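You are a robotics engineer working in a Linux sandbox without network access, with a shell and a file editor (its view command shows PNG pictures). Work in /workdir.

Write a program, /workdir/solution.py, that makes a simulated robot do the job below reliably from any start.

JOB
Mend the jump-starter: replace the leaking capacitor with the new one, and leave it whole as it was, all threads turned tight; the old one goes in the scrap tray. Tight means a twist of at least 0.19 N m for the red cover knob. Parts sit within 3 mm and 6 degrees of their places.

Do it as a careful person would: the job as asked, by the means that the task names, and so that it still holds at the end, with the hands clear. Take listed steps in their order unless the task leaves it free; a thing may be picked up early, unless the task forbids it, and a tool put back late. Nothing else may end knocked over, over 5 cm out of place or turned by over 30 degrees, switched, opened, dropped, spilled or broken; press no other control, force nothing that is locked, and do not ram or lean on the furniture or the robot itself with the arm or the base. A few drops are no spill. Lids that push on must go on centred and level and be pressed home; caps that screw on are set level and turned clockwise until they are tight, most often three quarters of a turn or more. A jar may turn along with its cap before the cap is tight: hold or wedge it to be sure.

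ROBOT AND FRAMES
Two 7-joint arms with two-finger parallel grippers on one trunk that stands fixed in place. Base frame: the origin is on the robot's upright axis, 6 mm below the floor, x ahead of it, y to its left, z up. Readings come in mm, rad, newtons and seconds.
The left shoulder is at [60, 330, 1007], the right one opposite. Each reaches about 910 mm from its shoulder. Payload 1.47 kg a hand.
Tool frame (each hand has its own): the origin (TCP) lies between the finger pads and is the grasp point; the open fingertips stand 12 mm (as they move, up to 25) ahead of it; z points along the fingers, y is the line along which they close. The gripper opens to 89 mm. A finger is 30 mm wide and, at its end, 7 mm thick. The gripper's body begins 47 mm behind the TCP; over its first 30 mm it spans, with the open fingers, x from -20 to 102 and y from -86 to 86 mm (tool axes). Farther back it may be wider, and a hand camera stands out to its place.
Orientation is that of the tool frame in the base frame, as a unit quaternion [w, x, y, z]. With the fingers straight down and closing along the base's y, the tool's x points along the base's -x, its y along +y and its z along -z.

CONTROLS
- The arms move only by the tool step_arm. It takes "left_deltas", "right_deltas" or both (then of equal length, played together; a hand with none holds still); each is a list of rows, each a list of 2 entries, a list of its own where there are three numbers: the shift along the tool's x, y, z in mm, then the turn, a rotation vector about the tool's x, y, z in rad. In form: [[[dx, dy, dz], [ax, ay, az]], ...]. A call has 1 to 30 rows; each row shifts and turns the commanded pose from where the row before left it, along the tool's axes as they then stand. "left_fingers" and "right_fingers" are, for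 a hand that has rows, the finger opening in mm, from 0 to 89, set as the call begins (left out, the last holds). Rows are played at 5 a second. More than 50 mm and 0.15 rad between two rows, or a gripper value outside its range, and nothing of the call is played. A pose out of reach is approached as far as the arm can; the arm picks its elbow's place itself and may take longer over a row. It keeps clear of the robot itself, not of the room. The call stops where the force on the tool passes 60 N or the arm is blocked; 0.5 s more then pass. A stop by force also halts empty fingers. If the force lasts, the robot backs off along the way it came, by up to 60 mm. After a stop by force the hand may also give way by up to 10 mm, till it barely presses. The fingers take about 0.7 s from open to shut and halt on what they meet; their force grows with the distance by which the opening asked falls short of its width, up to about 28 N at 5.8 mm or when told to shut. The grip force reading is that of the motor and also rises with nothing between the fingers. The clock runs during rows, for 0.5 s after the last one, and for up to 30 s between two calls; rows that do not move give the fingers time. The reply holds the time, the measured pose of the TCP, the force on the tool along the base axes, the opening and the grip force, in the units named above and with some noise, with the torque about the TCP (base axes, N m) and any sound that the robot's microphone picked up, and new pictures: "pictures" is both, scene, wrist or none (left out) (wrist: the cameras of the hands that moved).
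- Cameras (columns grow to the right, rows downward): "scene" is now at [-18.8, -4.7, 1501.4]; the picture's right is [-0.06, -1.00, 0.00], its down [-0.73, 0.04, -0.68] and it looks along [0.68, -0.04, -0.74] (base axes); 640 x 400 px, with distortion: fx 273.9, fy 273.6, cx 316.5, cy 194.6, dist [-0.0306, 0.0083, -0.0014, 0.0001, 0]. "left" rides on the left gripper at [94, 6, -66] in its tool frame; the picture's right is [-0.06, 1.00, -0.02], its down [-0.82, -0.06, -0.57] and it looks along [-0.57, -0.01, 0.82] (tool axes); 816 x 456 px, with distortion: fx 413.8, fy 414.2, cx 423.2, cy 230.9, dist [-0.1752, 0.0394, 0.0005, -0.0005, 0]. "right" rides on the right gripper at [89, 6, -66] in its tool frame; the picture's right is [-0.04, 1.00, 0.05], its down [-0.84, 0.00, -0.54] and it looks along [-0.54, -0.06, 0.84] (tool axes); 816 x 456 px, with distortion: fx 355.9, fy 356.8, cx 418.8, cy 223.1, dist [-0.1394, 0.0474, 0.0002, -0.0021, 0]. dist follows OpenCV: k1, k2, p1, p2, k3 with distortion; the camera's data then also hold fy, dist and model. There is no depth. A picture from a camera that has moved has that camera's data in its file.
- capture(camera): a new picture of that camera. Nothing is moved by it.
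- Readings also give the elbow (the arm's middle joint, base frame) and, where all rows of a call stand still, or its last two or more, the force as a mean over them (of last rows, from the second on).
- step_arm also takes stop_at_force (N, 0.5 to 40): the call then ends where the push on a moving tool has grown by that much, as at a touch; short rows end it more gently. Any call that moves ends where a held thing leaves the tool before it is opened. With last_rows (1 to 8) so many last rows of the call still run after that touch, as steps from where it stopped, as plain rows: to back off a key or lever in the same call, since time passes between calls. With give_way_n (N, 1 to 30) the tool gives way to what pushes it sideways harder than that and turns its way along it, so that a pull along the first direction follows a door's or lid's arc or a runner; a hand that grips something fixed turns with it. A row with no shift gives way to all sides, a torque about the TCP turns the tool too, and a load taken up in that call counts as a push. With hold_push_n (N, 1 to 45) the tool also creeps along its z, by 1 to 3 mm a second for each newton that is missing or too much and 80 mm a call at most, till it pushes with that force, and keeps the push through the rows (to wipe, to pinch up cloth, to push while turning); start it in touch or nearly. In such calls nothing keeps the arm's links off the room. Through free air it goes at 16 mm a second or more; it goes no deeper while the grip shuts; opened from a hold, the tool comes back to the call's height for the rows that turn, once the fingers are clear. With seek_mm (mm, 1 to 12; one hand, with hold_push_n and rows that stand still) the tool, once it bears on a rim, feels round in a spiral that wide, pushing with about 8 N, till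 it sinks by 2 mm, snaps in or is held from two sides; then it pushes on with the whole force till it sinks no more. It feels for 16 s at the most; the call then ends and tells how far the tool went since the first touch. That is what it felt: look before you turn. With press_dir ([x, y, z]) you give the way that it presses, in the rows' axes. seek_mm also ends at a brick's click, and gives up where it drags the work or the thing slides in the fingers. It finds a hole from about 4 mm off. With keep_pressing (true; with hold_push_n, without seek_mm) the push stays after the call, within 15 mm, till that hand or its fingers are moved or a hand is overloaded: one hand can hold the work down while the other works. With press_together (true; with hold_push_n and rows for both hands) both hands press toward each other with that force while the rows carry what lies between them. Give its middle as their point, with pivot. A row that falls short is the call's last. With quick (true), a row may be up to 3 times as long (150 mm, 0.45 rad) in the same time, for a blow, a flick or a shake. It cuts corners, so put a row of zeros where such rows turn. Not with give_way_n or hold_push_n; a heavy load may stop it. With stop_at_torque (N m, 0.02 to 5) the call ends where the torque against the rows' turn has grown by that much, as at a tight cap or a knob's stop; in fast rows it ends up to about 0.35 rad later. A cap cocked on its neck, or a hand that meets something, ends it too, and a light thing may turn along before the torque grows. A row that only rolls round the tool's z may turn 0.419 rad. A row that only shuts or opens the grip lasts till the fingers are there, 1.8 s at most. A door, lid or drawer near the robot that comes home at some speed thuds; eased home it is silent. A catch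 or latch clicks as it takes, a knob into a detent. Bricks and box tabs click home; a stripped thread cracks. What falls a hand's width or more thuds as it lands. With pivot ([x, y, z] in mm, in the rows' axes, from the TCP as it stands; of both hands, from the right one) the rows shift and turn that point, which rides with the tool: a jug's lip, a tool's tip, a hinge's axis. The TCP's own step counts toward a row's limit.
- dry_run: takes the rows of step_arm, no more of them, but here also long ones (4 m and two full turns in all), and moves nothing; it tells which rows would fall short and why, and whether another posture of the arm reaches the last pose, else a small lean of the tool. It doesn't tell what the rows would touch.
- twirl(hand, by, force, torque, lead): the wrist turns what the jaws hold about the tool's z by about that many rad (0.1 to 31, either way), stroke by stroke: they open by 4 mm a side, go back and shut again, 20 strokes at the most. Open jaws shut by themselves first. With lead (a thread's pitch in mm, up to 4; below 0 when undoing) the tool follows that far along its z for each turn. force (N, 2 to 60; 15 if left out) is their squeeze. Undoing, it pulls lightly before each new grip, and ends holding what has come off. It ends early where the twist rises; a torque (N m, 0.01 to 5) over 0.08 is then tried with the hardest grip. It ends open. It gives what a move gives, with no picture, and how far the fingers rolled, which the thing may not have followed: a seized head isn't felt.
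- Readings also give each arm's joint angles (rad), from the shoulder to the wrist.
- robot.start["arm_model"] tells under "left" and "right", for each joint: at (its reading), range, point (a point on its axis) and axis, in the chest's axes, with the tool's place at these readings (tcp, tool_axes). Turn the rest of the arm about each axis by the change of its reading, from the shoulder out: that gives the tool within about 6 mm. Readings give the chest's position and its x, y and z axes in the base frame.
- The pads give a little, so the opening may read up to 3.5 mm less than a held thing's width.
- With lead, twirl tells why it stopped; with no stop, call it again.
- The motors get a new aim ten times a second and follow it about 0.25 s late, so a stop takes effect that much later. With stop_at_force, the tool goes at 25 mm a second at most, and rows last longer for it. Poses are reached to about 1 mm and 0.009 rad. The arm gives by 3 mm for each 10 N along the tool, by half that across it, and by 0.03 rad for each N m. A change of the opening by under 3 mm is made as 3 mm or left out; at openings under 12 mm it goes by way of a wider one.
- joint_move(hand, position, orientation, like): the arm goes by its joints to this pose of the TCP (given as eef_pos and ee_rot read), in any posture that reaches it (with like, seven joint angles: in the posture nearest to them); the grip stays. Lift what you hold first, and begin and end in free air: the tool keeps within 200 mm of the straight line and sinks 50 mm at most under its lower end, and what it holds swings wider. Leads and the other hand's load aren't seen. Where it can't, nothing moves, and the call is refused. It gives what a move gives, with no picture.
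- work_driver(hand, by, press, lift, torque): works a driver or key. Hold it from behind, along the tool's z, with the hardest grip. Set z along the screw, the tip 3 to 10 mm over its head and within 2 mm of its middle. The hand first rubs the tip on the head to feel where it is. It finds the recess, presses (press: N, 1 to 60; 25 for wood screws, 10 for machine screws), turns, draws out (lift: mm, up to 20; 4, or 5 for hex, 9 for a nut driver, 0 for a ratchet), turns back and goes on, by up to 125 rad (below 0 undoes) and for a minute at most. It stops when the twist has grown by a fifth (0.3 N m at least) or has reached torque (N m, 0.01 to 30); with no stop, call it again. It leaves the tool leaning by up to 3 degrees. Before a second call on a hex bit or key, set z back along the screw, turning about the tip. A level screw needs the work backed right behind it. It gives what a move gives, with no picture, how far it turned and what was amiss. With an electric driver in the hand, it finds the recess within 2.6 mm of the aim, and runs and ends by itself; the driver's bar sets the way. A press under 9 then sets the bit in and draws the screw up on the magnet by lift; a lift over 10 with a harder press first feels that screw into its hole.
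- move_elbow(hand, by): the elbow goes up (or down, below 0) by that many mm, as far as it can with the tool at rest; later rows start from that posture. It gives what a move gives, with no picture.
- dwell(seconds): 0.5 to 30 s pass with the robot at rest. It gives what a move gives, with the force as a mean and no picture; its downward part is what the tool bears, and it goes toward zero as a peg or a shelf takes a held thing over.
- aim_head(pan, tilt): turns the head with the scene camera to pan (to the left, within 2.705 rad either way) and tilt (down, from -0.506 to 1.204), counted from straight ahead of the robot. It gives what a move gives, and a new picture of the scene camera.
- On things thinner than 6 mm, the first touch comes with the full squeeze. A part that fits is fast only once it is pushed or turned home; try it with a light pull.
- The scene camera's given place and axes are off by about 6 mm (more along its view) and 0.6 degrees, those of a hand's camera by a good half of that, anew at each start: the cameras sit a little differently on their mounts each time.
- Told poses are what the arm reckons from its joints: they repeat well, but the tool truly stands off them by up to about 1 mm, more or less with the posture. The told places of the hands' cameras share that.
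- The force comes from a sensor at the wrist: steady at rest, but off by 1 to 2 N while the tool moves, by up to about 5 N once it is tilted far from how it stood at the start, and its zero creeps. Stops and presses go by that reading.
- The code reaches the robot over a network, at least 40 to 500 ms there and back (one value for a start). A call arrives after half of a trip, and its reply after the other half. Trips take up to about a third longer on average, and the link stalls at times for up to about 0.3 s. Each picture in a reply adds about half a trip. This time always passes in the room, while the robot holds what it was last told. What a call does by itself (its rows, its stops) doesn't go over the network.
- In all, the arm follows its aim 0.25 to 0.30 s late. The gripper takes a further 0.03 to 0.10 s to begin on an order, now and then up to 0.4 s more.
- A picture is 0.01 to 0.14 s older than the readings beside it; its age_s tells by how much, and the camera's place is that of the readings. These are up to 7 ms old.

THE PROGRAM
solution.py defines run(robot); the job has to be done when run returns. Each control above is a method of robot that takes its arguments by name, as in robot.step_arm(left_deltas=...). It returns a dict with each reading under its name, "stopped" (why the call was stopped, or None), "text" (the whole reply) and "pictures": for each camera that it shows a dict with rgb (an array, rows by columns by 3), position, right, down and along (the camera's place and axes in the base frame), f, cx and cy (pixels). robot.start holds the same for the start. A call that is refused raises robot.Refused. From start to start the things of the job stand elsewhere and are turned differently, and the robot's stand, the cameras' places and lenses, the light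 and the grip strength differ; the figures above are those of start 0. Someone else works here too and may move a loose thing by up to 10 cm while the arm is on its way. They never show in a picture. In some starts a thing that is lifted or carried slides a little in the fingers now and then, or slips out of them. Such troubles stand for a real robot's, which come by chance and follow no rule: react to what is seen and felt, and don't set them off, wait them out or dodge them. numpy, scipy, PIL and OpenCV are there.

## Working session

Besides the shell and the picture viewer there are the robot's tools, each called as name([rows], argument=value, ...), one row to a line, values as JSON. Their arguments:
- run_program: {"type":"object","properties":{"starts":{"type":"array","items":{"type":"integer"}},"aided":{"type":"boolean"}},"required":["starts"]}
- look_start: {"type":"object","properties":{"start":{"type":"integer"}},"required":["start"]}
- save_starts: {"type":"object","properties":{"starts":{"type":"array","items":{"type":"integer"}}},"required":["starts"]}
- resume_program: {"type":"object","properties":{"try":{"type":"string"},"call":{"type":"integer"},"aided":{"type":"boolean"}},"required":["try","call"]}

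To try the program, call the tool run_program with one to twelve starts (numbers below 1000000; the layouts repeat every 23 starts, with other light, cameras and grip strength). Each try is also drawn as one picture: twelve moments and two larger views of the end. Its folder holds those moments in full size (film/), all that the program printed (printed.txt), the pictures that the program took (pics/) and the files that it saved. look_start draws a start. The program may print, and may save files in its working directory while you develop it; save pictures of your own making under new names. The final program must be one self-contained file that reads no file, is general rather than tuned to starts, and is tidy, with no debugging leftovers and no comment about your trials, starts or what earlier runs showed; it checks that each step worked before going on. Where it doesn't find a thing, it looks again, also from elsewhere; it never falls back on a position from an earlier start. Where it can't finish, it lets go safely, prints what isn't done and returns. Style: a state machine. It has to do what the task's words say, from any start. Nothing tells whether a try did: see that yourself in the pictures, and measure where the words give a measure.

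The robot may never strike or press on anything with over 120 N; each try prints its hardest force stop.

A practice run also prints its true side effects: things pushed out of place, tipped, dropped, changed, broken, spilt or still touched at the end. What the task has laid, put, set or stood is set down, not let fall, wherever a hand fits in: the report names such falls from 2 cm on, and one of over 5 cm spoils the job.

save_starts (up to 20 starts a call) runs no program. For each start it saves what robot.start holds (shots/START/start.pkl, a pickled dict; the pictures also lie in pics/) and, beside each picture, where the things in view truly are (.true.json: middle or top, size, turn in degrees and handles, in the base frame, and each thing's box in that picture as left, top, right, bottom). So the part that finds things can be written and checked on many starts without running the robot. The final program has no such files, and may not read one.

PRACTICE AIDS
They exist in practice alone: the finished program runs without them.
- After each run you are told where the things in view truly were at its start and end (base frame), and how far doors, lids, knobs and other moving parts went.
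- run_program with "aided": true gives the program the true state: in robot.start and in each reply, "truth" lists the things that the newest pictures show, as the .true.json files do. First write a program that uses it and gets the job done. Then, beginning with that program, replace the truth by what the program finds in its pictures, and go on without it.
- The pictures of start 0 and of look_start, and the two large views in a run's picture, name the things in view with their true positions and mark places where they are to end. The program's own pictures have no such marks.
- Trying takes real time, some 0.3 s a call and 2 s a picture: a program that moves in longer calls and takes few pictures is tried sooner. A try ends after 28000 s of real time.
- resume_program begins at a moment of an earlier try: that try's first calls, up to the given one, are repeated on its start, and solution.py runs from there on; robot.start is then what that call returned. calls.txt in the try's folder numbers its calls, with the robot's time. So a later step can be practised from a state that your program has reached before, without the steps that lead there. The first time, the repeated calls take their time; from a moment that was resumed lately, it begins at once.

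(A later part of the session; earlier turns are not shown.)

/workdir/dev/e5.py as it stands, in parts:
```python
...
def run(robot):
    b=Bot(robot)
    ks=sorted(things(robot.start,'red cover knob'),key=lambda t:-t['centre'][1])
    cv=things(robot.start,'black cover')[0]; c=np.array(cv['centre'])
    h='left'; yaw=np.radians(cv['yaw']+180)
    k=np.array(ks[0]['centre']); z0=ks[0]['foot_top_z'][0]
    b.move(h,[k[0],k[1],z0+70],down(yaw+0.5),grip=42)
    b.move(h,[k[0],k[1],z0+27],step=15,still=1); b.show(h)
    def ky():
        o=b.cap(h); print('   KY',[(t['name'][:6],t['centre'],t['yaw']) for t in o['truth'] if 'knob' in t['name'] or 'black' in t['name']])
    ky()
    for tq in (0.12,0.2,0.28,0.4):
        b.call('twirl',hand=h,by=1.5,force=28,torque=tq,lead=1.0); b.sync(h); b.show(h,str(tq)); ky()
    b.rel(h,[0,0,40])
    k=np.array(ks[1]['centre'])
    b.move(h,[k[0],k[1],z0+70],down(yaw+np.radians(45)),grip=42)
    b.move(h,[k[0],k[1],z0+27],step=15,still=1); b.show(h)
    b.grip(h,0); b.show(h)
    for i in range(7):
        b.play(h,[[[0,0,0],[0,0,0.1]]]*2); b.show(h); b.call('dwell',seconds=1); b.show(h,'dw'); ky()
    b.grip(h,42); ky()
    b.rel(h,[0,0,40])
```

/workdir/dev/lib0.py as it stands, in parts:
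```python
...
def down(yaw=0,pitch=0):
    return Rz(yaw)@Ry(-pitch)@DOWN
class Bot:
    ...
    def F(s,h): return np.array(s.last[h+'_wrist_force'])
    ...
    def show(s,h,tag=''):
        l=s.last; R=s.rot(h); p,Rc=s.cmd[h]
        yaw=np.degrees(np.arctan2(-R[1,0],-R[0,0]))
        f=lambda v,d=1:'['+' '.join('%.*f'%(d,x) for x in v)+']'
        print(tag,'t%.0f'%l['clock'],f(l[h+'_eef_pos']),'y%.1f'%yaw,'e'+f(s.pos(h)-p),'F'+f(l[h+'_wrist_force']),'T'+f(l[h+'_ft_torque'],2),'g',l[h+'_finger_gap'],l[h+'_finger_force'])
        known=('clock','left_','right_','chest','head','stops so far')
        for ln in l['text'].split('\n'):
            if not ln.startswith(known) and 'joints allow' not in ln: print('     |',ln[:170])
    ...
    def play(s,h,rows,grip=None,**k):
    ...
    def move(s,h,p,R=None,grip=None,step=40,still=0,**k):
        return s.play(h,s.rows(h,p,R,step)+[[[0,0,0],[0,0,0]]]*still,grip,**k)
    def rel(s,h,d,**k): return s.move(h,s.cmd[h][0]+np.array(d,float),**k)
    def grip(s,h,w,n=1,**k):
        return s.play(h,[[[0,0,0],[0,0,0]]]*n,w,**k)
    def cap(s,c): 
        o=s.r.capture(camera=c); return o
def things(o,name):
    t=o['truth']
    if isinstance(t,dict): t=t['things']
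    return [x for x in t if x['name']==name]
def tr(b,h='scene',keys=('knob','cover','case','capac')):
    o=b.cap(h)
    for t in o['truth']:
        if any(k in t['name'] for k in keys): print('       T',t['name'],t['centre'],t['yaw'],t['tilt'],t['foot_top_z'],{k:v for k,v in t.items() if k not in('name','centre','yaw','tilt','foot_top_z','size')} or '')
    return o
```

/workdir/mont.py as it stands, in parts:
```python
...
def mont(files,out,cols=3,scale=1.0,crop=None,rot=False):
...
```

```bash
cd /workdir; ls -l --time-style=full-iso runs/008*/printed.txt; for d in runs/008*; do echo $d; head -36 $d/printed.txt | grep -v strokes | cut -c1-200; done
```

```text
-rw-r--r-- 1 agent agent 4151 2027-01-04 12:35:31.446742516 +0000 runs/008_start20/printed.txt
-rw-r--r-- 1 agent agent 4037 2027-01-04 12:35:01.422741081 +0000 runs/008_start3/printed.txt
-rw-r--r-- 1 agent agent 4170 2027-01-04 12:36:33.298745473 +0000 runs/008_start6/printed.txt
runs/008_start20
 t6 [693.1 235.4 862.0] y118.4 e[0.1 -0.6 0.0] F[0.1 -0.2 0.2] T[0.02 0.02 0.00] g 41.6 0.2
   KY [('black ', [693.0, 158.0, 811.0], -90.0), ('red co', [693.0, 236.0, 843.0], -90.0), ('red co', [692.0, 81.0, 843.0], -90.0)]
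0.12 t18 [693.8 236.5 862.0] y108.7 e[0.0 0.0 0.0] F[0.2 -0.2 0.2] T[0.03 0.04 0.00] g 44.9 0.1
     | fingers rolled: 0.175
     | stopped: the twist at the wrist rose to the torque asked for
   KY [('black ', [693.0, 158.0, 811.0], -90.0), ('red co', [693.0, 236.0, 843.0], -97.0), ('red co', [692.0, 81.0, 843.0], -90.0)]
0.2 t31 [693.7 236.3 862.1] y105.8 e[0.0 0.0 0.0] F[0.2 0.0 0.0] T[0.00 0.03 0.01] g 44.9 0.0
     | fingers rolled: 0.017
     | stopped: the twist at the wrist rose to the torque asked for
   KY [('black ', [693.0, 158.0, 811.0], -90.0), ('red co', [693.0, 236.0, 843.0], -98.0), ('red co', [692.0, 81.0, 843.0], -90.0)]
0.28 t45 [693.5 236.4 861.9] y94.8 e[0.0 0.0 0.0] F[0.1 0.3 0.1] T[-0.06 0.01 0.00] g 45.2 0.1
     | fingers rolled: 0.017
     | stopped: the twist at the wrist rose to the torque asked for
   KY [('black ', [693.0, 158.0, 811.0], -90.0), ('red co', [693.0, 236.0, 843.0], -103.0), ('red co', [692.0, 81.0, 843.0], -90.0)]
0.4 t58 [692.7 235.8 861.9] y83.8 e[0.0 0.0 0.0] F[0.1 0.3 0.0] T[-0.04 0.01 0.00] g 43.9 0.1
     | fingers rolled: 0.017
     | stopped: the twist at the wrist rose to the torque asked for
   KY [('black ', [693.0, 158.0, 811.0], -90.0), ('red co', [693.0, 236.0, 843.0], -113.0), ('red co', [692.0, 81.0, 843.0], -90.0)]
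 t63 [691.7 80.6 862.4] y134.6 e[-0.3 -0.4 0.4] F[0.2 0.2 0.2] T[-0.03 0.03 0.01] g 41.2 0.1
 t65 [692.5 81.9 862.9] y134.7 e[0.5 0.9 0.9] F[2.4 1.1 0.1] T[0.09 -0.27 -0.06] g 29.2 27.8
 t66 [692.4 82.0 862.8] y123.9 e[0.4 1.0 0.8] F[3.8 -0.5 0.5] T[0.09 0.06 0.26] g 29.2 28.1
dw t68 [692.4 82.0 862.8] y123.8 e[0.4 1.0 0.8] F[3.7 0.1 1.0] T[0.06 0.04 0.20] g 29.2 27.9
   KY [('black ', [692.0, 158.0, 811.0], -90.0), ('red co', [693.0, 236.0, 843.0], -113.0), ('red co', [692.0, 81.0, 843.0], -101.0)]
 t69 [692.4 82.1 862.8] y112.8 e[0.4 1.1 0.8] F[1.1 1.7 2.8] T[0.07 -0.19 0.46] g 29.2 27.9
dw t71 [692.4 82.0 862.8] y112.4 e[0.4 1.0 0.8] F[4.4 1.5 0.9] T[-0.05 -0.04 0.35] g 29.2 27.7
   KY [('black ', [692.0, 158.0, 811.0], -90.0), ('red co', [693.0, 236.0, 843.0], -113.0), ('red co', [692.0, 81.0, 843.0], -111.0)]
 t73 [692.6 82.4 862.6] y101.8 e[0.6 1.4 0.6] F[1.9 2.6 1.8] T[0.04 -0.11 0.52] g 29.6 27.3
dw t75 [692.6 82.4 862.6] y101.4 e[0.6 1.4 0.6] F[2.0 2.7 2.7] T[0.13 0.14 0.26] g 29.6 27.9
   KY [('black ', [692.0, 158.0, 811.0], -90.0), ('red co', [693.0, 236.0, 843.0], -113.0), ('red co', [692.0, 81.0, 843.0], -119.0)]
 t76 [692.7 82.5 862.3] y89.5 e[0.7 1.5 0.3] F[3.9 1.6 0.7] T[0.03 -0.01 0.34] g 30.0 27.5
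dw t78 [692.7 82.5 862.3] y89.4 e[0.7 1.5 0.3] F[4.4 1.5 0.1] T[0.04 -0.09 0.26] g 30.0 28.1
   KY [('black ', [692.0, 158.0, 811.0], -90.0), ('red co', [693.0, 236.0, 843.0], -113.0), ('red co', [692.0, 81.0, 843.0], -119.0)]
runs/008_start3
 t5 [682.1 216.5 845.7] y110.6 e[0.1 0.5 0.7] F[0.1 -0.1 0.0] T[0.02 0.01 0.01] g 41.6 0.1
   KY [('black ', [672.0, 149.0, 797.0], -98.0), ('red co', [682.0, 216.0, 825.0], -98.0), ('red co', [663.0, 82.0, 825.0], -98.0)]
0.12 t17 [681.8 216.4 846.0] y108.6 e[0.0 0.0 0.0] F[0.0 0.1 -0.1] T[-0.01 0.00 0.01] g 39.2 0.2
     | fingers rolled: 0.035
     | stopped: the twist at the wrist rose to the torque asked for
   KY [('black ', [673.0, 149.0, 797.0], -98.0), ('red co', [682.0, 216.0, 825.0], -102.0), ('red co', [663.0, 82.0, 825.0], -98.0)]
0.2 t29 [681.7 216.5 846.0] y107.2 e[0.0 0.0 0.0] F[-0.1 0.0 -0.2] T[0.01 -0.01 0.00] g 39.2 0.0
     | fingers rolled: 0.017
     | stopped: the twist at the wrist rose to the torque asked for
   KY [('black ', [672.0, 149.0, 797.0], -98.0), ('red co', [682.0, 216.0, 825.0], -104.0), ('red co', [663.0, 82.0, 825.0], -98.0)]
0.28 t45 [681.6 215.7 846.3] y21.6 e[0.0 0.0 0.0] F[-0.2 -0.1 -0.2] T[0.02 -0.04 0.01] g 39.2 0.1
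     | fingers rolled: 1.501
   KY [('black ', [614.0, 205.0, 797.0], -172.0), ('red co', [681.0, 214.0, 825.0], 172.0), ('red co', [547.0, 196.0, 825.0], -172.0)]
0.4 t60 [681.0 217.7 846.5] y-3.6 e[0.0 0.0 0.0] F[-0.2 -0.1 -0.4] T[0.01 -0.02 0.00] g 39.2 0.1
     | fingers rolled: 1.501
   KY [('black ', [659.0, 282.0, 797.0], 108.0), ('red co', [680.0, 218.0, 825.0], 93.0), ('red co', [638.0, 346.0, 825.0], 108.0)]
 t66 [662.5 82.2 844.7] y126.8 e[-0.5 0.2 -0.3] F[-0.2 0.0 -0.2] T[0.00 -0.02 0.02] g 42.0 0.0
 t67 [662.5 82.1 844.7] y126.8 e[-0.5 0.1 -0.3] F[-0.2 -0.2 -0.1] T[0.02 -0.03 0.02] g 0.0 22.9
 t68 [662.2 82.0 844.7] y115.2 e[-0.8 -0.0 -0.3] F[0.0 -0.1 -0.3] T[0.02 0.00 0.01] g 0.0 23.3
dw t70 [662.2 82.1 845.2] y115.3 e[-0.8 0.1 0.2] F[-0.1 0.0 -0.3] T[0.00 -0.01 0.01] g 0.0 23.0
   KY [('black ', [659.0, 282.0, 797.0], 108.0), ('red co', [680.0, 218.0, 825.0], 93.0), ('red co', [638.0, 346.0, 825.0], 108.0)]
 t71 [662.2 82.1 845.6] y103.9 e[-0.8 0.1 0.6] F[0.0 -0.1 -0.5] T[0.01 -0.01 0.00] g 0.0 22.7
dw t73 [662.2 82.0 845.4] y104.0 e[-0.8 -0.0 0.4] F[-0.1 -0.2 -0.4] T[0.03 -0.01 0.00] g 0.0 22.7
   KY [('black ', [659.0, 282.0, 797.0], 108.0), ('red co', [680.0, 218.0, 825.0], 93.0), ('red co', [638.0, 346.0, 825.0], 108.0)]
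 t74 [662.4 82.4 845.0] y92.3 e[-0.6 0.4 0.0] F[-0.1 -0.1 -0.4] T[0.01 0.00 0.01] g 0.0 23.0
dw t75 [662.5 82.5 845.1] y92.4 e[-0.5 0.5 0.1] F[-0.1 -0.1 -0.3] T[0.02 -0.01 0.01] g 0.0 23.2
   KY [('black ', [659.0, 282.0, 797.0], 108.0), ('red co', [680.0, 218.0, 825.0], 93.0), ('red co', [638.0, 346.0, 825.0], 108.0)]
 t77 [662.5 82.1 845.6] y80.9 e[-0.5 0.1 0.6] F[-0.2 -0.1 -0.2] T[0.02 -0.03 0.01] g 0.0 23.3
dw t78 [662.3 82.0 845.4] y80.9 e[-0.7 -0.0 0.4] F[-0.2 -0.2 -0.1] T[0.03 -0.02 0.01] g 0.0 22.3
   KY [('black ', [659.0, 282.0, 797.0], 108.0), ('red co', [680.0, 218.0, 825.0], 93.0), ('red co', [638.0, 346.0, 825.0], 108.0)]
 t79 [662.0 82.3 845.0] y69.5 e[-1.0 0.3 0.0] F[0.0 0.0 -0.3] T[0.01 0.00 0.00] g 0.0 22.5
dw t81 [662.0 82.4 844.8] y69.6 e[-1.0 0.4 -0.2] F[-0.1 -0.2 -0.2] T[0.03 0.00 0.00] g 0.0 22.6
runs/008_start6
 t5 [665.0 203.8 850.7] y124.5 e[0.0 -0.2 -0.3] F[0.4 -0.5 0.7] T[0.03 0.04 0.00] g 41.6 0.0
   KY [('black ', [673.0, 135.0, 802.0], -84.0), ('red co', [665.0, 204.0, 831.0], -84.0), ('red co', [680.0, 66.0, 831.0], -84.0)]
0.12 t17 [665.1 204.8 851.7] y124.1 e[0.0 0.0 0.0] F[0.0 0.0 0.0] T[0.00 0.01 0.01] g 40.8 0.0
     | fingers rolled: 0.017
     | stopped: the twist at the wrist rose to the torque asked for
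   KY [('black ', [673.0, 135.0, 802.0], -84.0), ('red co', [665.0, 204.0, 831.0], -85.0), ('red co', [680.0, 66.0, 831.0], -84.0)]
0.2 t31 [665.0 204.9 851.7] y97.9 e[0.0 0.0 0.0] F[-0.1 -0.2 0.1] T[0.04 -0.01 0.00] g 40.0 0.1
     | fingers rolled: 0.297
     | stopped: the twist at the wrist rose to the torque asked for
   KY [('black ', [673.0, 135.0, 802.0], -84.0), ('red co', [665.0, 204.0, 831.0], -98.0), ('red co', [680.0, 66.0, 831.0], -84.0)]
0.28 t43 [665.0 204.8 851.6] y84.2 e[0.0 0.0 0.0] F[0.1 -0.2 0.2] T[0.02 0.01 0.00] g 39.2 0.0
     | fingers rolled: 0.017
     | stopped: the twist at the wrist rose to the torque asked for
   KY [('black ', [672.0, 135.0, 802.0], -84.0), ('red co', [665.0, 204.0, 831.0], -111.0), ('red co', [680.0, 66.0, 831.0], -84.0)]
0.4 t57 [665.0 205.0 851.6] y60.9 e[0.0 0.0 0.0] F[0.1 0.0 0.1] T[-0.01 0.01 0.00] g 39.2 0.1
     | fingers rolled: 0.279
     | stopped: the twist at the wrist rose to the torque asked for
   KY [('black ', [672.0, 135.0, 802.0], -84.0), ('red co', [665.0, 204.0, 831.0], -132.0), ('red co', [680.0, 66.0, 831.0], -84.0)]
 t62 [680.7 66.8 850.6] y141.4 e[0.7 0.8 -0.4] F[0.0 0.0 0.3] T[0.00 0.00 0.01] g 42.0 0.1
 t63 [680.9 66.4 852.0] y141.2 e[0.9 0.4 1.0] F[-0.9 -0.6 2.6] T[-0.05 0.15 -0.03] g 26.0 28.2
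 t64 [681.0 66.3 852.0] y130.3 e[1.0 0.3 1.0] F[-0.1 -0.5 2.8] T[-0.01 0.10 0.27] g 26.0 27.9
dw t66 [681.0 66.3 852.0] y130.1 e[1.0 0.3 1.0] F[1.0 -0.3 2.5] T[-0.08 0.20 0.08] g 26.0 28.2
   KY [('black ', [672.0, 135.0, 802.0], -84.0), ('red co', [665.0, 204.0, 831.0], -132.0), ('red co', [680.0, 66.0, 831.0], -94.0)]
 t67 [680.9 66.4 851.9] y119.2 e[0.9 0.4 0.9] F[-1.1 -0.6 3.2] T[-0.01 -0.02 0.28] g 26.0 27.4
dw t68 [680.9 66.4 851.9] y118.8 e[0.9 0.4 0.9] F[0.4 -0.4 2.7] T[-0.09 0.06 0.21] g 26.0 27.5
   KY [('black ', [672.0, 135.0, 802.0], -84.0), ('red co', [665.0, 204.0, 831.0], -132.0), ('red co', [680.0, 66.0, 831.0], -105.0)]
 t69 [680.9 66.3 851.9] y107.6 e[0.9 0.3 0.9] F[0.2 -0.4 3.4] T[0.03 -0.08 0.34] g 26.4 27.6
dw t71 [680.9 66.3 851.9] y107.2 e[0.9 0.3 0.9] F[0.0 -0.2 3.1] T[0.05 -0.17 0.19] g 26.4 28.4
   KY [('black ', [672.0, 135.0, 802.0], -84.0), ('red co', [665.0, 204.0, 831.0], -132.0), ('red co', [680.0, 66.0, 831.0], -115.0)]
 t72 [680.9 66.5 851.8] y96.2 e[0.9 0.5 0.8] F[-0.5 -0.3 3.4] T[0.01 -0.05 0.38] g 26.4 27.8
dw t74 [680.9 66.5 851.8] y95.8 e[0.9 0.5 0.8] F[1.1 -0.4 2.4] T[-0.01 -0.08 0.21] g 26.4 27.4
   KY [('black ', [672.0, 135.0, 802.0], -84.0), ('red co', [665.0, 204.0, 831.0], -132.0), ('red co', [680.0, 66.0, 831.0], -124.0)]
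```

```bash
cd /workdir; cat > dev/geo.py <<'E'
import numpy as np, cv2, pickle, json
def project(cam,P):
    P=np.asarray(P,float); d=P-cam['position']
    z=d@cam['along']; x=d@cam['right']/z; y=d@cam['down']/z
    k1,k2,p1,p2,k3=cam['dist']; r2=x*x+y*y; g=1+k1*r2+k2*r2*r2+k3*r2**3
    u=x*g+2*p1*x*y+p2*(r2+2*x*x); v=y*g+p1*(r2+2*y*y)+2*p2*x*y
    return np.stack([cam['f']*u+cam['cx'],cam['fy']*v+cam['cy']],-1)
def truth(s):
    T={}
    for c in ['scene','left','right']:
        for t in json.load(open(f'/workdir/shots/{s}/pics/000_{c}.true.json'))['things']:
            T[(t['name'],tuple(t.get('centre',t.get('top'))))]=t
    return list(T.values())
def start(s): return pickle.load(open(f'/workdir/shots/{s}/start.pkl','rb'))
def loadpic(p):
    c=json.load(open(p[:-4]+'.json'))
    for k in('position','right','down','along','dist'): c[k]=np.array(c[k],float)
    c['rgb']=cv2.imread(p)[:,:,::-1].copy(); return c
E
cat > /tmp/a.py <<'E'
import sys; sys.path[:0]=['/workdir','/workdir/dev']
from geo import *; from mont import mont
ims=[]
for s in range(23):
    d=start(s); T=truth(s); z=[t for t in T if t['name']=='capacitor'][0]['foot_top_z'][0]
    cam=d['pictures']['scene']; r=2.5
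    X,Y=np.meshgrid(np.arange(1000,380,-r),np.arange(560,-440,-r),indexing='ij')
    uv=project(cam,np.stack([X,Y,X*0+z],-1)).astype(np.float32)
    im=cv2.remap(cam['rgb'],uv[...,0],uv[...,1],cv2.INTER_CUBIC)[:,:,::-1].copy()
    px=lambda x,y:(int((560-y)/r),int((1000-x)/r))
    for sy in(330,-330): cv2.circle(im,px(60,sy),int(705/r),(255,255,0),1)
    for t in T:
        if t['name'] in('capacitor','black cover','scrap tray'):
            a=np.radians(t['yaw']); u=np.array([np.cos(a),np.sin(a)]); v=np.array([-u[1],u[0]])
            pts=[px(*(np.array(t['centre'][:2])+i*u*t['size'][0]/2+j*v*t['size'][1]/2)) for i,j in((1,1),(1,-1),(-1,-1),(-1,1))]
            cv2.polylines(im,[np.array(pts)],True,(0,255,255),1)
    cv2.putText(im,str(s),(5,20),0,0.7,(255,255,255),2); ims.append(im)
    print(s,[ (c,round(p['f']),p['rgb'].shape[:2],p['model'],np.round(p['dist'][:2],2).tolist()) for c,p in d['pictures'].items()])
mont(ims,'/tmp/m.png',4)
E
python3 /tmp/a.py | head -12
```

```text
0 [('scene', 274, (400, 640), 'radial', [-0.03, 0.01]), ('right', 356, (456, 816), 'radial', [-0.14, 0.05]), ('left', 414, (456, 816), 'radial', [-0.18, 0.04])]
1 [('scene', 260, (400, 640), 'radial', [-0.01, 0.01]), ('right', 484, (456, 816), 'radial', [-0.19, 0.04]), ('left', 493, (456, 816), 'radial', [-0.18, 0.03])]
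2 [('scene', 355, (400, 640), 'radial', [-0.01, -0.01]), ('right', 420, (456, 816), 'radial', [-0.14, 0.05]), ('left', 390, (456, 816), 'radial', [-0.13, 0.05])]
3 [('scene', 255, (400, 640), 'radial', [0.0, 0.0]), ('right', 440, (456, 816), 'radial', [-0.19, 0.06]), ('left', 460, (456, 816), 'radial', [-0.17, 0.05])]
4 [('scene', 249, (400, 640), 'radial', [-0.01, 0.01]), ('right', 395, (456, 816), 'radial', [-0.17, 0.05]), ('left', 466, (456, 816), 'radial', [-0.18, 0.04])]
5 [('scene', 306, (400, 640), 'radial', [0.01, -0.0]), ('right', 384, (456, 816), 'radial', [-0.17, 0.04]), ('left', 496, (456, 816), 'radial', [-0.2, 0.04])]
6 [('scene', 297, (400, 640), 'radial', [0.02, -0.0]), ('right', 406, (456, 816), 'radial', [-0.14, 0.04]), ('left', 366, (456, 816), 'radial', [-0.13, 0.04])]
7 [('scene', 277, (400, 640), 'radial', [-0.04, 0.0]), ('right', 385, (456, 816), 'radial', [-0.14, 0.04]), ('left', 455, (456, 816), 'radial', [-0.16, 0.05])]
8 [('scene', 243, (400, 640), 'radial', [0.02, 0.01]), ('right', 445, (456, 816), 'radial', [-0.15, 0.04]), ('left', 406, (456, 816), 'radial', [-0.18, 0.06])]
9 [('scene', 301, (400, 640), 'radial', [0.0, -0.0]), ('right', 345, (456, 816), 'radial', [-0.13, 0.06]), ('left', 356, (456, 816), 'radial', [-0.12, 0.04])]
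10 [('scene', 322, (400, 640), 'radial', [-0.04, 0.0]), ('right', 458, (456, 816), 'radial', [-0.18, 0.05]), ('left', 418, (456, 816), 'radial', [-0.15, 0.04])]
11 [('scene', 317, (400, 640), 'radial', [0.02, -0.01]), ('right', 386, (456, 816), 'radial', [-0.14, 0.05]), ('left', 433, (456, 816), 'radial', [-0.17, 0.04])]
```

View /tmp/m.png

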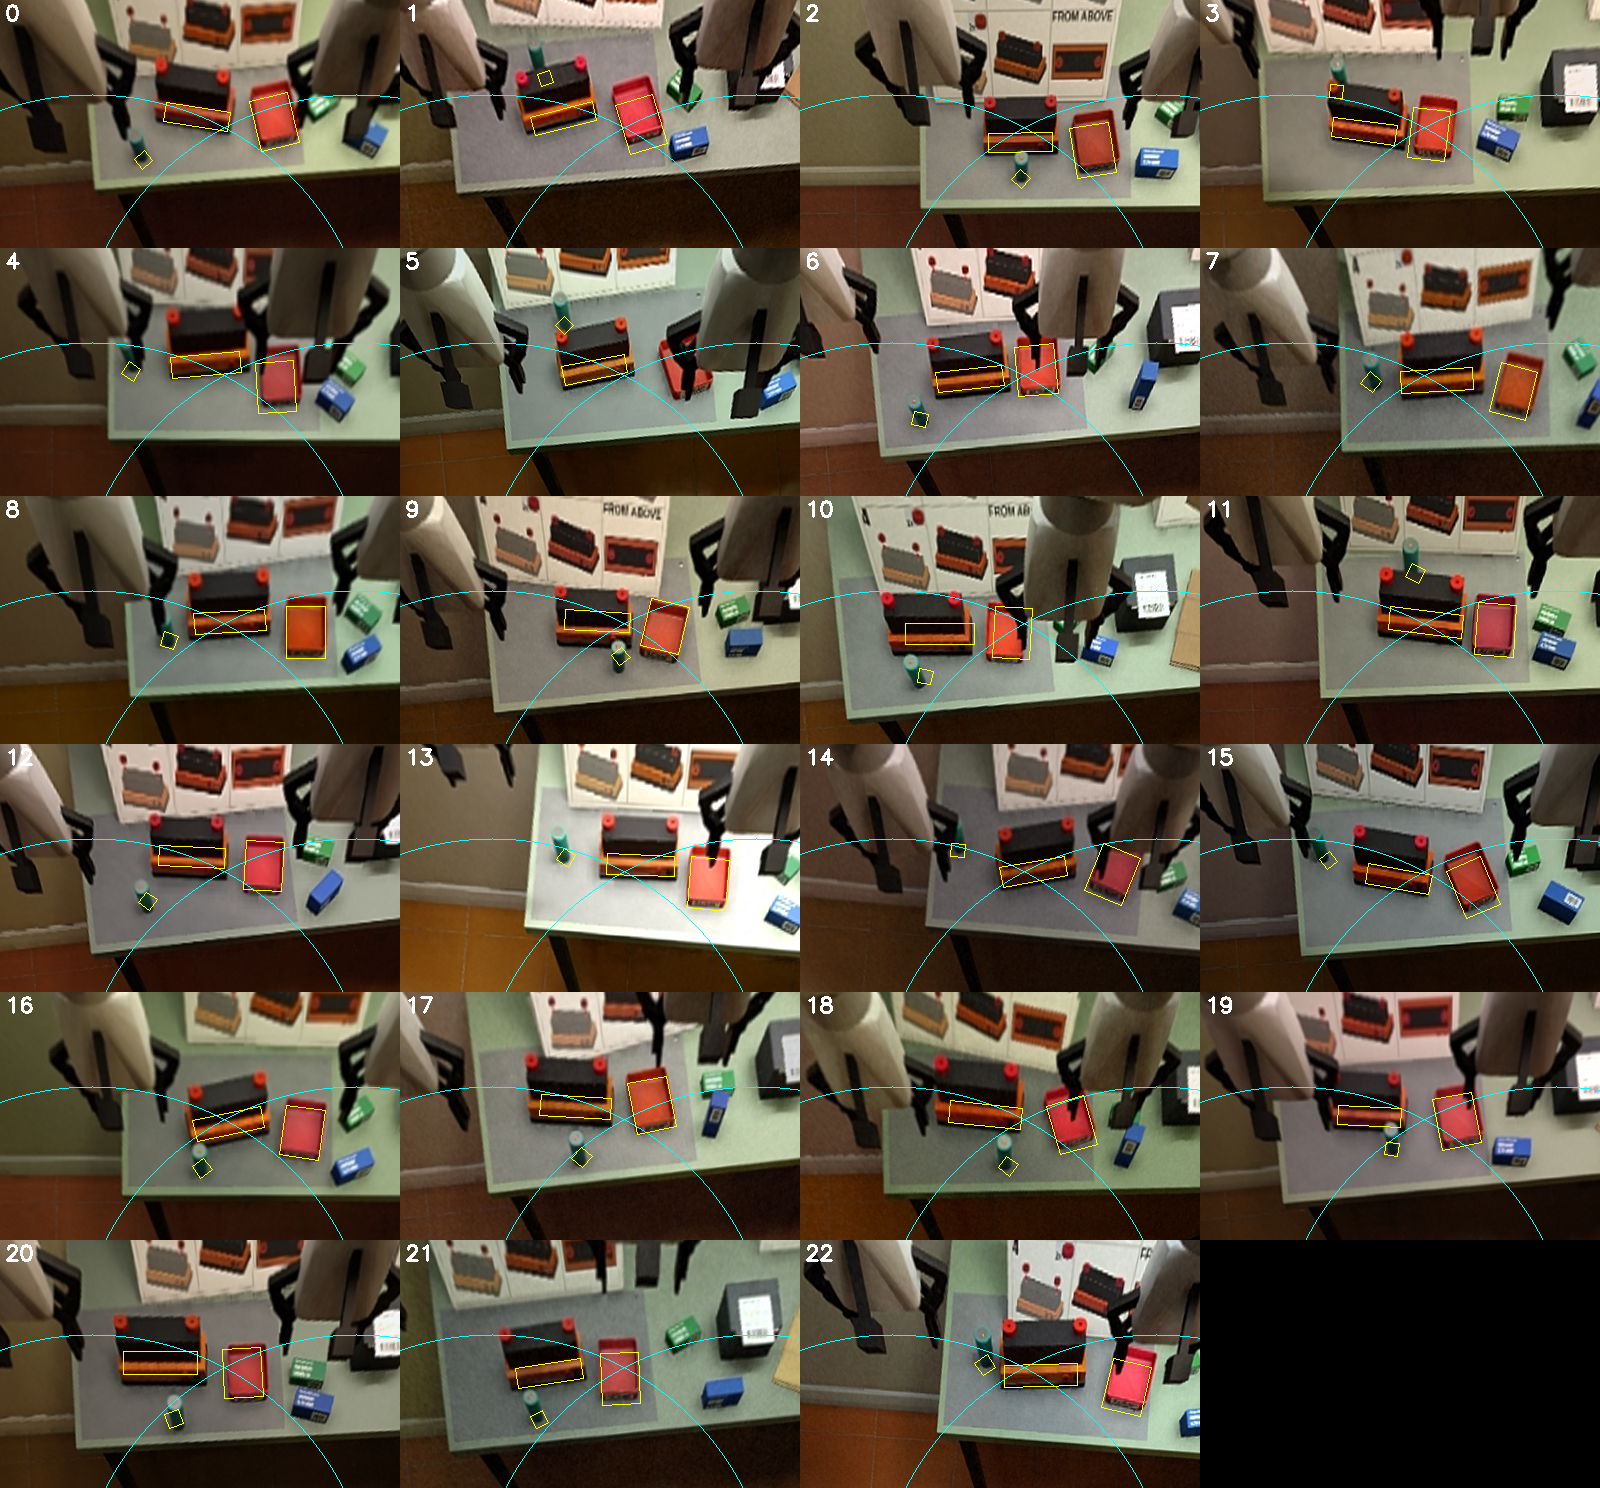

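save_starts(starts=[23,24,25,26,27,28,29,30,31,32,33,34,35,36,37,38,39,40,41,42])

```text
shots/23: start.pkl, pics/000_scene.true.json, pics/000_right.true.json, pics/000_left.true.json
shots/24: start.pkl, pics/000_scene.true.json, pics/000_right.true.json, pics/000_left.true.json
shots/25: start.pkl, pics/000_scene.true.json, pics/000_right.true.json, pics/000_left.true.json
shots/26: start.pkl, pics/000_scene.true.json, pics/000_right.true.json, pics/000_left.true.json
shots/27: start.pkl, pics/000_scene.true.json, pics/000_right.true.json, pics/000_left.true.json
shots/28: start.pkl, pics/000_scene.true.json, pics/000_right.true.json, pics/000_left.true.json
shots/29: start.pkl, pics/000_scene.true.json, pics/000_right.true.json, pics/000_left.true.json
shots/30: start.pkl, pics/000_scene.true.json, pics/000_right.true.json, pics/000_left.true.json
shots/31: start.pkl, pics/000_scene.true.json, pics/000_right.true.json, pics/000_left.true.json
shots/32: start.pkl, pics/000_scene.true.json, pics/000_right.true.json, pics/000_left.true.json
shots/33: start.pkl, pics/000_scene.true.json, pics/000_right.true.json, pics/000_left.true.json
shots/34: start.pkl, pics/000_scene.true.json, pics/000_right.true.json, pics/000_left.true.json
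shots/35: start.pkl, pics/000_scene.true.json, pics/000_right.true.json, pics/000_left.true.json
shots/36: start.pkl, pics/000_scene.true.json, pics/000_right.true.json, pics/000_left.true.json
shots/37: start.pkl, pics/000_scene.true.json, pics/000_right.true.json, pics/000_left.true.json
shots/38: start.pkl, pics/000_scene.true.json, pics/000_right.true.json, pics/000_left.true.json
shots/39: start.pkl, pics/000_scene.true.json, pics/000_right.true.json, pics/000_left.true.json
shots/40: start.pkl, pics/000_scene.true.json, pics/000_right.true.json, pics/000_left.true.json
shots/41: start.pkl, pics/000_scene.true.json, pics/000_right.true.json, pics/000_left.true.json
shots/42: start.pkl, pics/000_scene.true.json, pics/000_right.true.json, pics/000_left.true.json
```

```bash
cd /workdir; cat > /tmp/a.py <<'E'
import sys; sys.path[:0]=['/workdir','/workdir/dev']
from geo import *
for s0 in range(8):
  for s in (s0,s0+23):
    print(s,[(t['name'][:5],t['centre'],t['yaw'],t['size'][0],t['tilt']) for t in sorted(truth(s),key=lambda t:t['name']) if t['name'] in('capacitor','black cover','scrap tray')], start(s)['left_eef_pos'])
E
python3 /tmp/a.py
cat > dev/e6.py <<'E'
Z=[[0,0,0],[0,0,0]]
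def undo(b,h,k,z0,yaw0):
    b.move(h,[k[0],k[1],z0+55],down(yaw0),grip=40)
    b.move(h,[k[0],k[1],z0+27],step=15,still=1); b.show(h,'on knob')
    A=np.radians(150)
    for i in range(20):
        rows=[Z]*2+[[[0,0,-A/2/np.pi/7],[0,0,-A/7]]]*7
        if i>=10: rows+=[[[0,0,-2.0],[0,0,0]],Z,Z]
        b.play(h,rows,0)
        if i>=10 or i<2: b.show(h,'turn%d'%i)
        if i>=10:
            if b.F(h)[2]>-1.5: break
        b.play(h,[Z]+([[[0,0,2.0],[0,0,0]]] if i>=10 else [Z])+[[[0,0,0],[0,0,A/7]]]*7,38)
    b.rel(h,[0,0,20],step=4,stop_at_force=8); b.show(h,'up'); b.cap(h)
    b.play(h,[[[0,0,0],[0,0,A/7]]]*7)
def run(robot):
    b=Bot(robot)
    ks=sorted(things(robot.start,'red cover knob'),key=lambda t:-t['centre'][1])
    cv=things(robot.start,'black cover')[0]; c=np.array(cv['centre'])
    zt=things(robot.start,'capacitor')[0]['foot_top_z'][0]
    h='left'; yaw=np.radians(cv['yaw']+180); z0=ks[0]['foot_top_z'][0]
    for i in range(2):
        undo(b,h,ks[i]['centre'],z0,yaw-np.pi/2 if yaw>np.pi/2 else yaw-np.pi/3)
        p=c+[-70-55*i,140,0]
        b.move(h,[p[0],p[1],b.cmd[h][0][2]],down(0)); b.move(h,[p[0],p[1],zt+36]); b.move(h,[p[0],p[1],zt+20],step=1.5,stop_at_force=2); b.show(h,'set')
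        b.grip(h,42); tr(b,h,['knob']); b.move(h,[p[0],p[1],z0+60])
    b.move(h,[c[0],c[1],z0+60],down(yaw),grip=75,still=1)
    b.move(h,[c[0],c[1],z0-5],step=20,still=1); b.grip(h,0); b.show(h,'cover'); b.cap(h)
    for i in range(6): b.rel(h,[0,0,10],step=4,still=2); b.show(h,'lift')
    tr(b,h)
    b.rel(h,[-100,0,0],step=20); b.move(h,[c[0]-100,c[1],zt+50]); b.rel(h,[0,0,-25],step=1.5,stop_at_force=3); b.show(h,'set'); b.grip(h,75); b.cap(h)
    b.rel(h,[0,0,100]); b.move(h,[c[0]-40,c[1],z0+60],down(0),grip=89); tr(b,h)
    b.move(h,[c[0],c[1],z0+90],down(0),grip=89); b.cap(h)
    b.move(h,[c[0]-40,c[1],z0+40],down(0,0.3),grip=89); b.cap(h)
    b.move(h,[c[0],c[1],z0+60],down(yaw),grip=89); b.cap(h)
    b.move(h,[c[0],c[1],z0+60],down(yaw+1.2),grip=89); b.cap(h)
    b.move(h,[c[0],c[1],z0+60],down(yaw),grip=89)
E
cat dev/lib0.py dev/e6.py > solution.py
```

```text
0 [('black', [708.0, 67.0, 807.0], -99.0, 163.0, 0), ('capac', [600.0, 201.0, 776.0], 130.0, 33.0, 0), ('scrap', [695.0, -126.0, 760.0], -77.0, 97.0, 0)] [350.0, 175.6, 1104.4]
23 [('black', [708.0, 67.0, 807.0], -99.0, 163.0, 0), ('capac', [600.0, 201.0, 776.0], 130.0, 33.0, 0), ('scrap', [695.0, -126.0, 760.0], -77.0, 97.0, 0)] [391.3, 247.5, 1064.3]
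1 [('black', [703.0, 151.0, 801.0], -76.0, 159.0, 0), ('capac', [804.0, 196.0, 770.0], 20.0, 32.0, 0), ('scrap', [689.0, -44.0, 755.0], -73.0, 96.0, 0)] [468.4, 255.7, 1000.4]
24 [('black', [703.0, 151.0, 801.0], -76.0, 159.0, 0), ('capac', [804.0, 196.0, 770.0], 20.0, 32.0, 0)] [438.2, 306.0, 992.9]
2 [('black', [643.0, 9.0, 794.0], -89.0, 160.0, 0), ('capac', [552.0, 8.0, 763.0], -42.0, 33.0, 0), ('scrap', [624.0, -173.0, 748.0], -81.0, 98.0, 0)] [442.5, 136.8, 1028.7]
25 [('black', [643.0, 9.0, 794.0], -89.0, 160.0, 0), ('capac', [552.0, 8.0, 763.0], -42.0, 33.0, 0), ('scrap', [624.0, -173.0, 748.0], -81.0, 98.0, 0)] [503.2, 210.3, 984.9]
3 [('black', [672.0, 149.0, 797.0], -98.0, 161.0, 0), ('capac', [772.0, 218.0, 766.0], -94.0, 33.0, 0), ('scrap', [664.0, -12.0, 750.0], -97.0, 93.0, 0)] [555.3, 350.9, 987.7]
26 [('black', [672.0, 149.0, 797.0], -98.0, 161.0, 0), ('capac', [772.0, 218.0, 766.0], -94.0, 33.0, 0), ('scrap', [664.0, -12.0, 750.0], -97.0, 93.0, 0)] [514.5, 412.0, 1046.6]
4 [('black', [707.0, 45.0, 814.0], -85.0, 174.0, 0), ('capac', [691.0, 232.0, 781.0], -123.0, 35.0, 0), ('scrap', [652.0, -130.0, 763.0], -86.0, 95.0, 0)] [425.6, 182.6, 1044.0]
27 [('black', [707.0, 45.0, 814.0], -85.0, 174.0, 0), ('capac', [691.0, 232.0, 781.0], -123.0, 35.0, 0), ('scrap', [652.0, -130.0, 763.0], -86.0, 95.0, 0)] [394.5, 241.9, 1041.6]
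5 [('black', [696.0, 73.0, 797.0], -79.0, 159.0, 0), ('capac', [806.0, 149.0, 767.0], 135.0, 32.0, 0)] [413.7, 207.7, 1040.3]
28 [('black', [696.0, 73.0, 797.0], -79.0, 159.0, 0), ('capac', [806.0, 149.0, 767.0], 135.0, 32.0, 0)] [471.1, 251.8, 1008.7]
6 [('black', [673.0, 135.0, 802.0], -84.0, 166.0, 0), ('capac', [572.0, 260.0, 771.0], -103.0, 34.0, 0), ('scrap', [694.0, -31.0, 754.0], -85.0, 99.0, 0)] [503.2, 302.4, 1002.1]
29 [('black', [673.0, 135.0, 802.0], -84.0, 166.0, 0), ('capac', [572.0, 260.0, 771.0], -103.0, 34.0, 0)] [384.9, 256.6, 1075.0]
7 [('black', [668.0, -33.0, 799.0], -87.0, 181.0, 0), ('capac', [664.0, 132.0, 765.0], -129.0, 37.0, 0), ('scrap', [641.0, -224.0, 746.0], -104.0, 94.0, 0)] [418.9, 196.6, 1020.8]
30 [('black', [668.0, -33.0, 799.0], -87.0, 181.0, 0), ('capac', [664.0, 132.0, 765.0], -129.0, 37.0, 0), ('scrap', [641.0, -224.0, 746.0], -104.0, 94.0, 0)] [427.6, 177.1, 1013.1]
```

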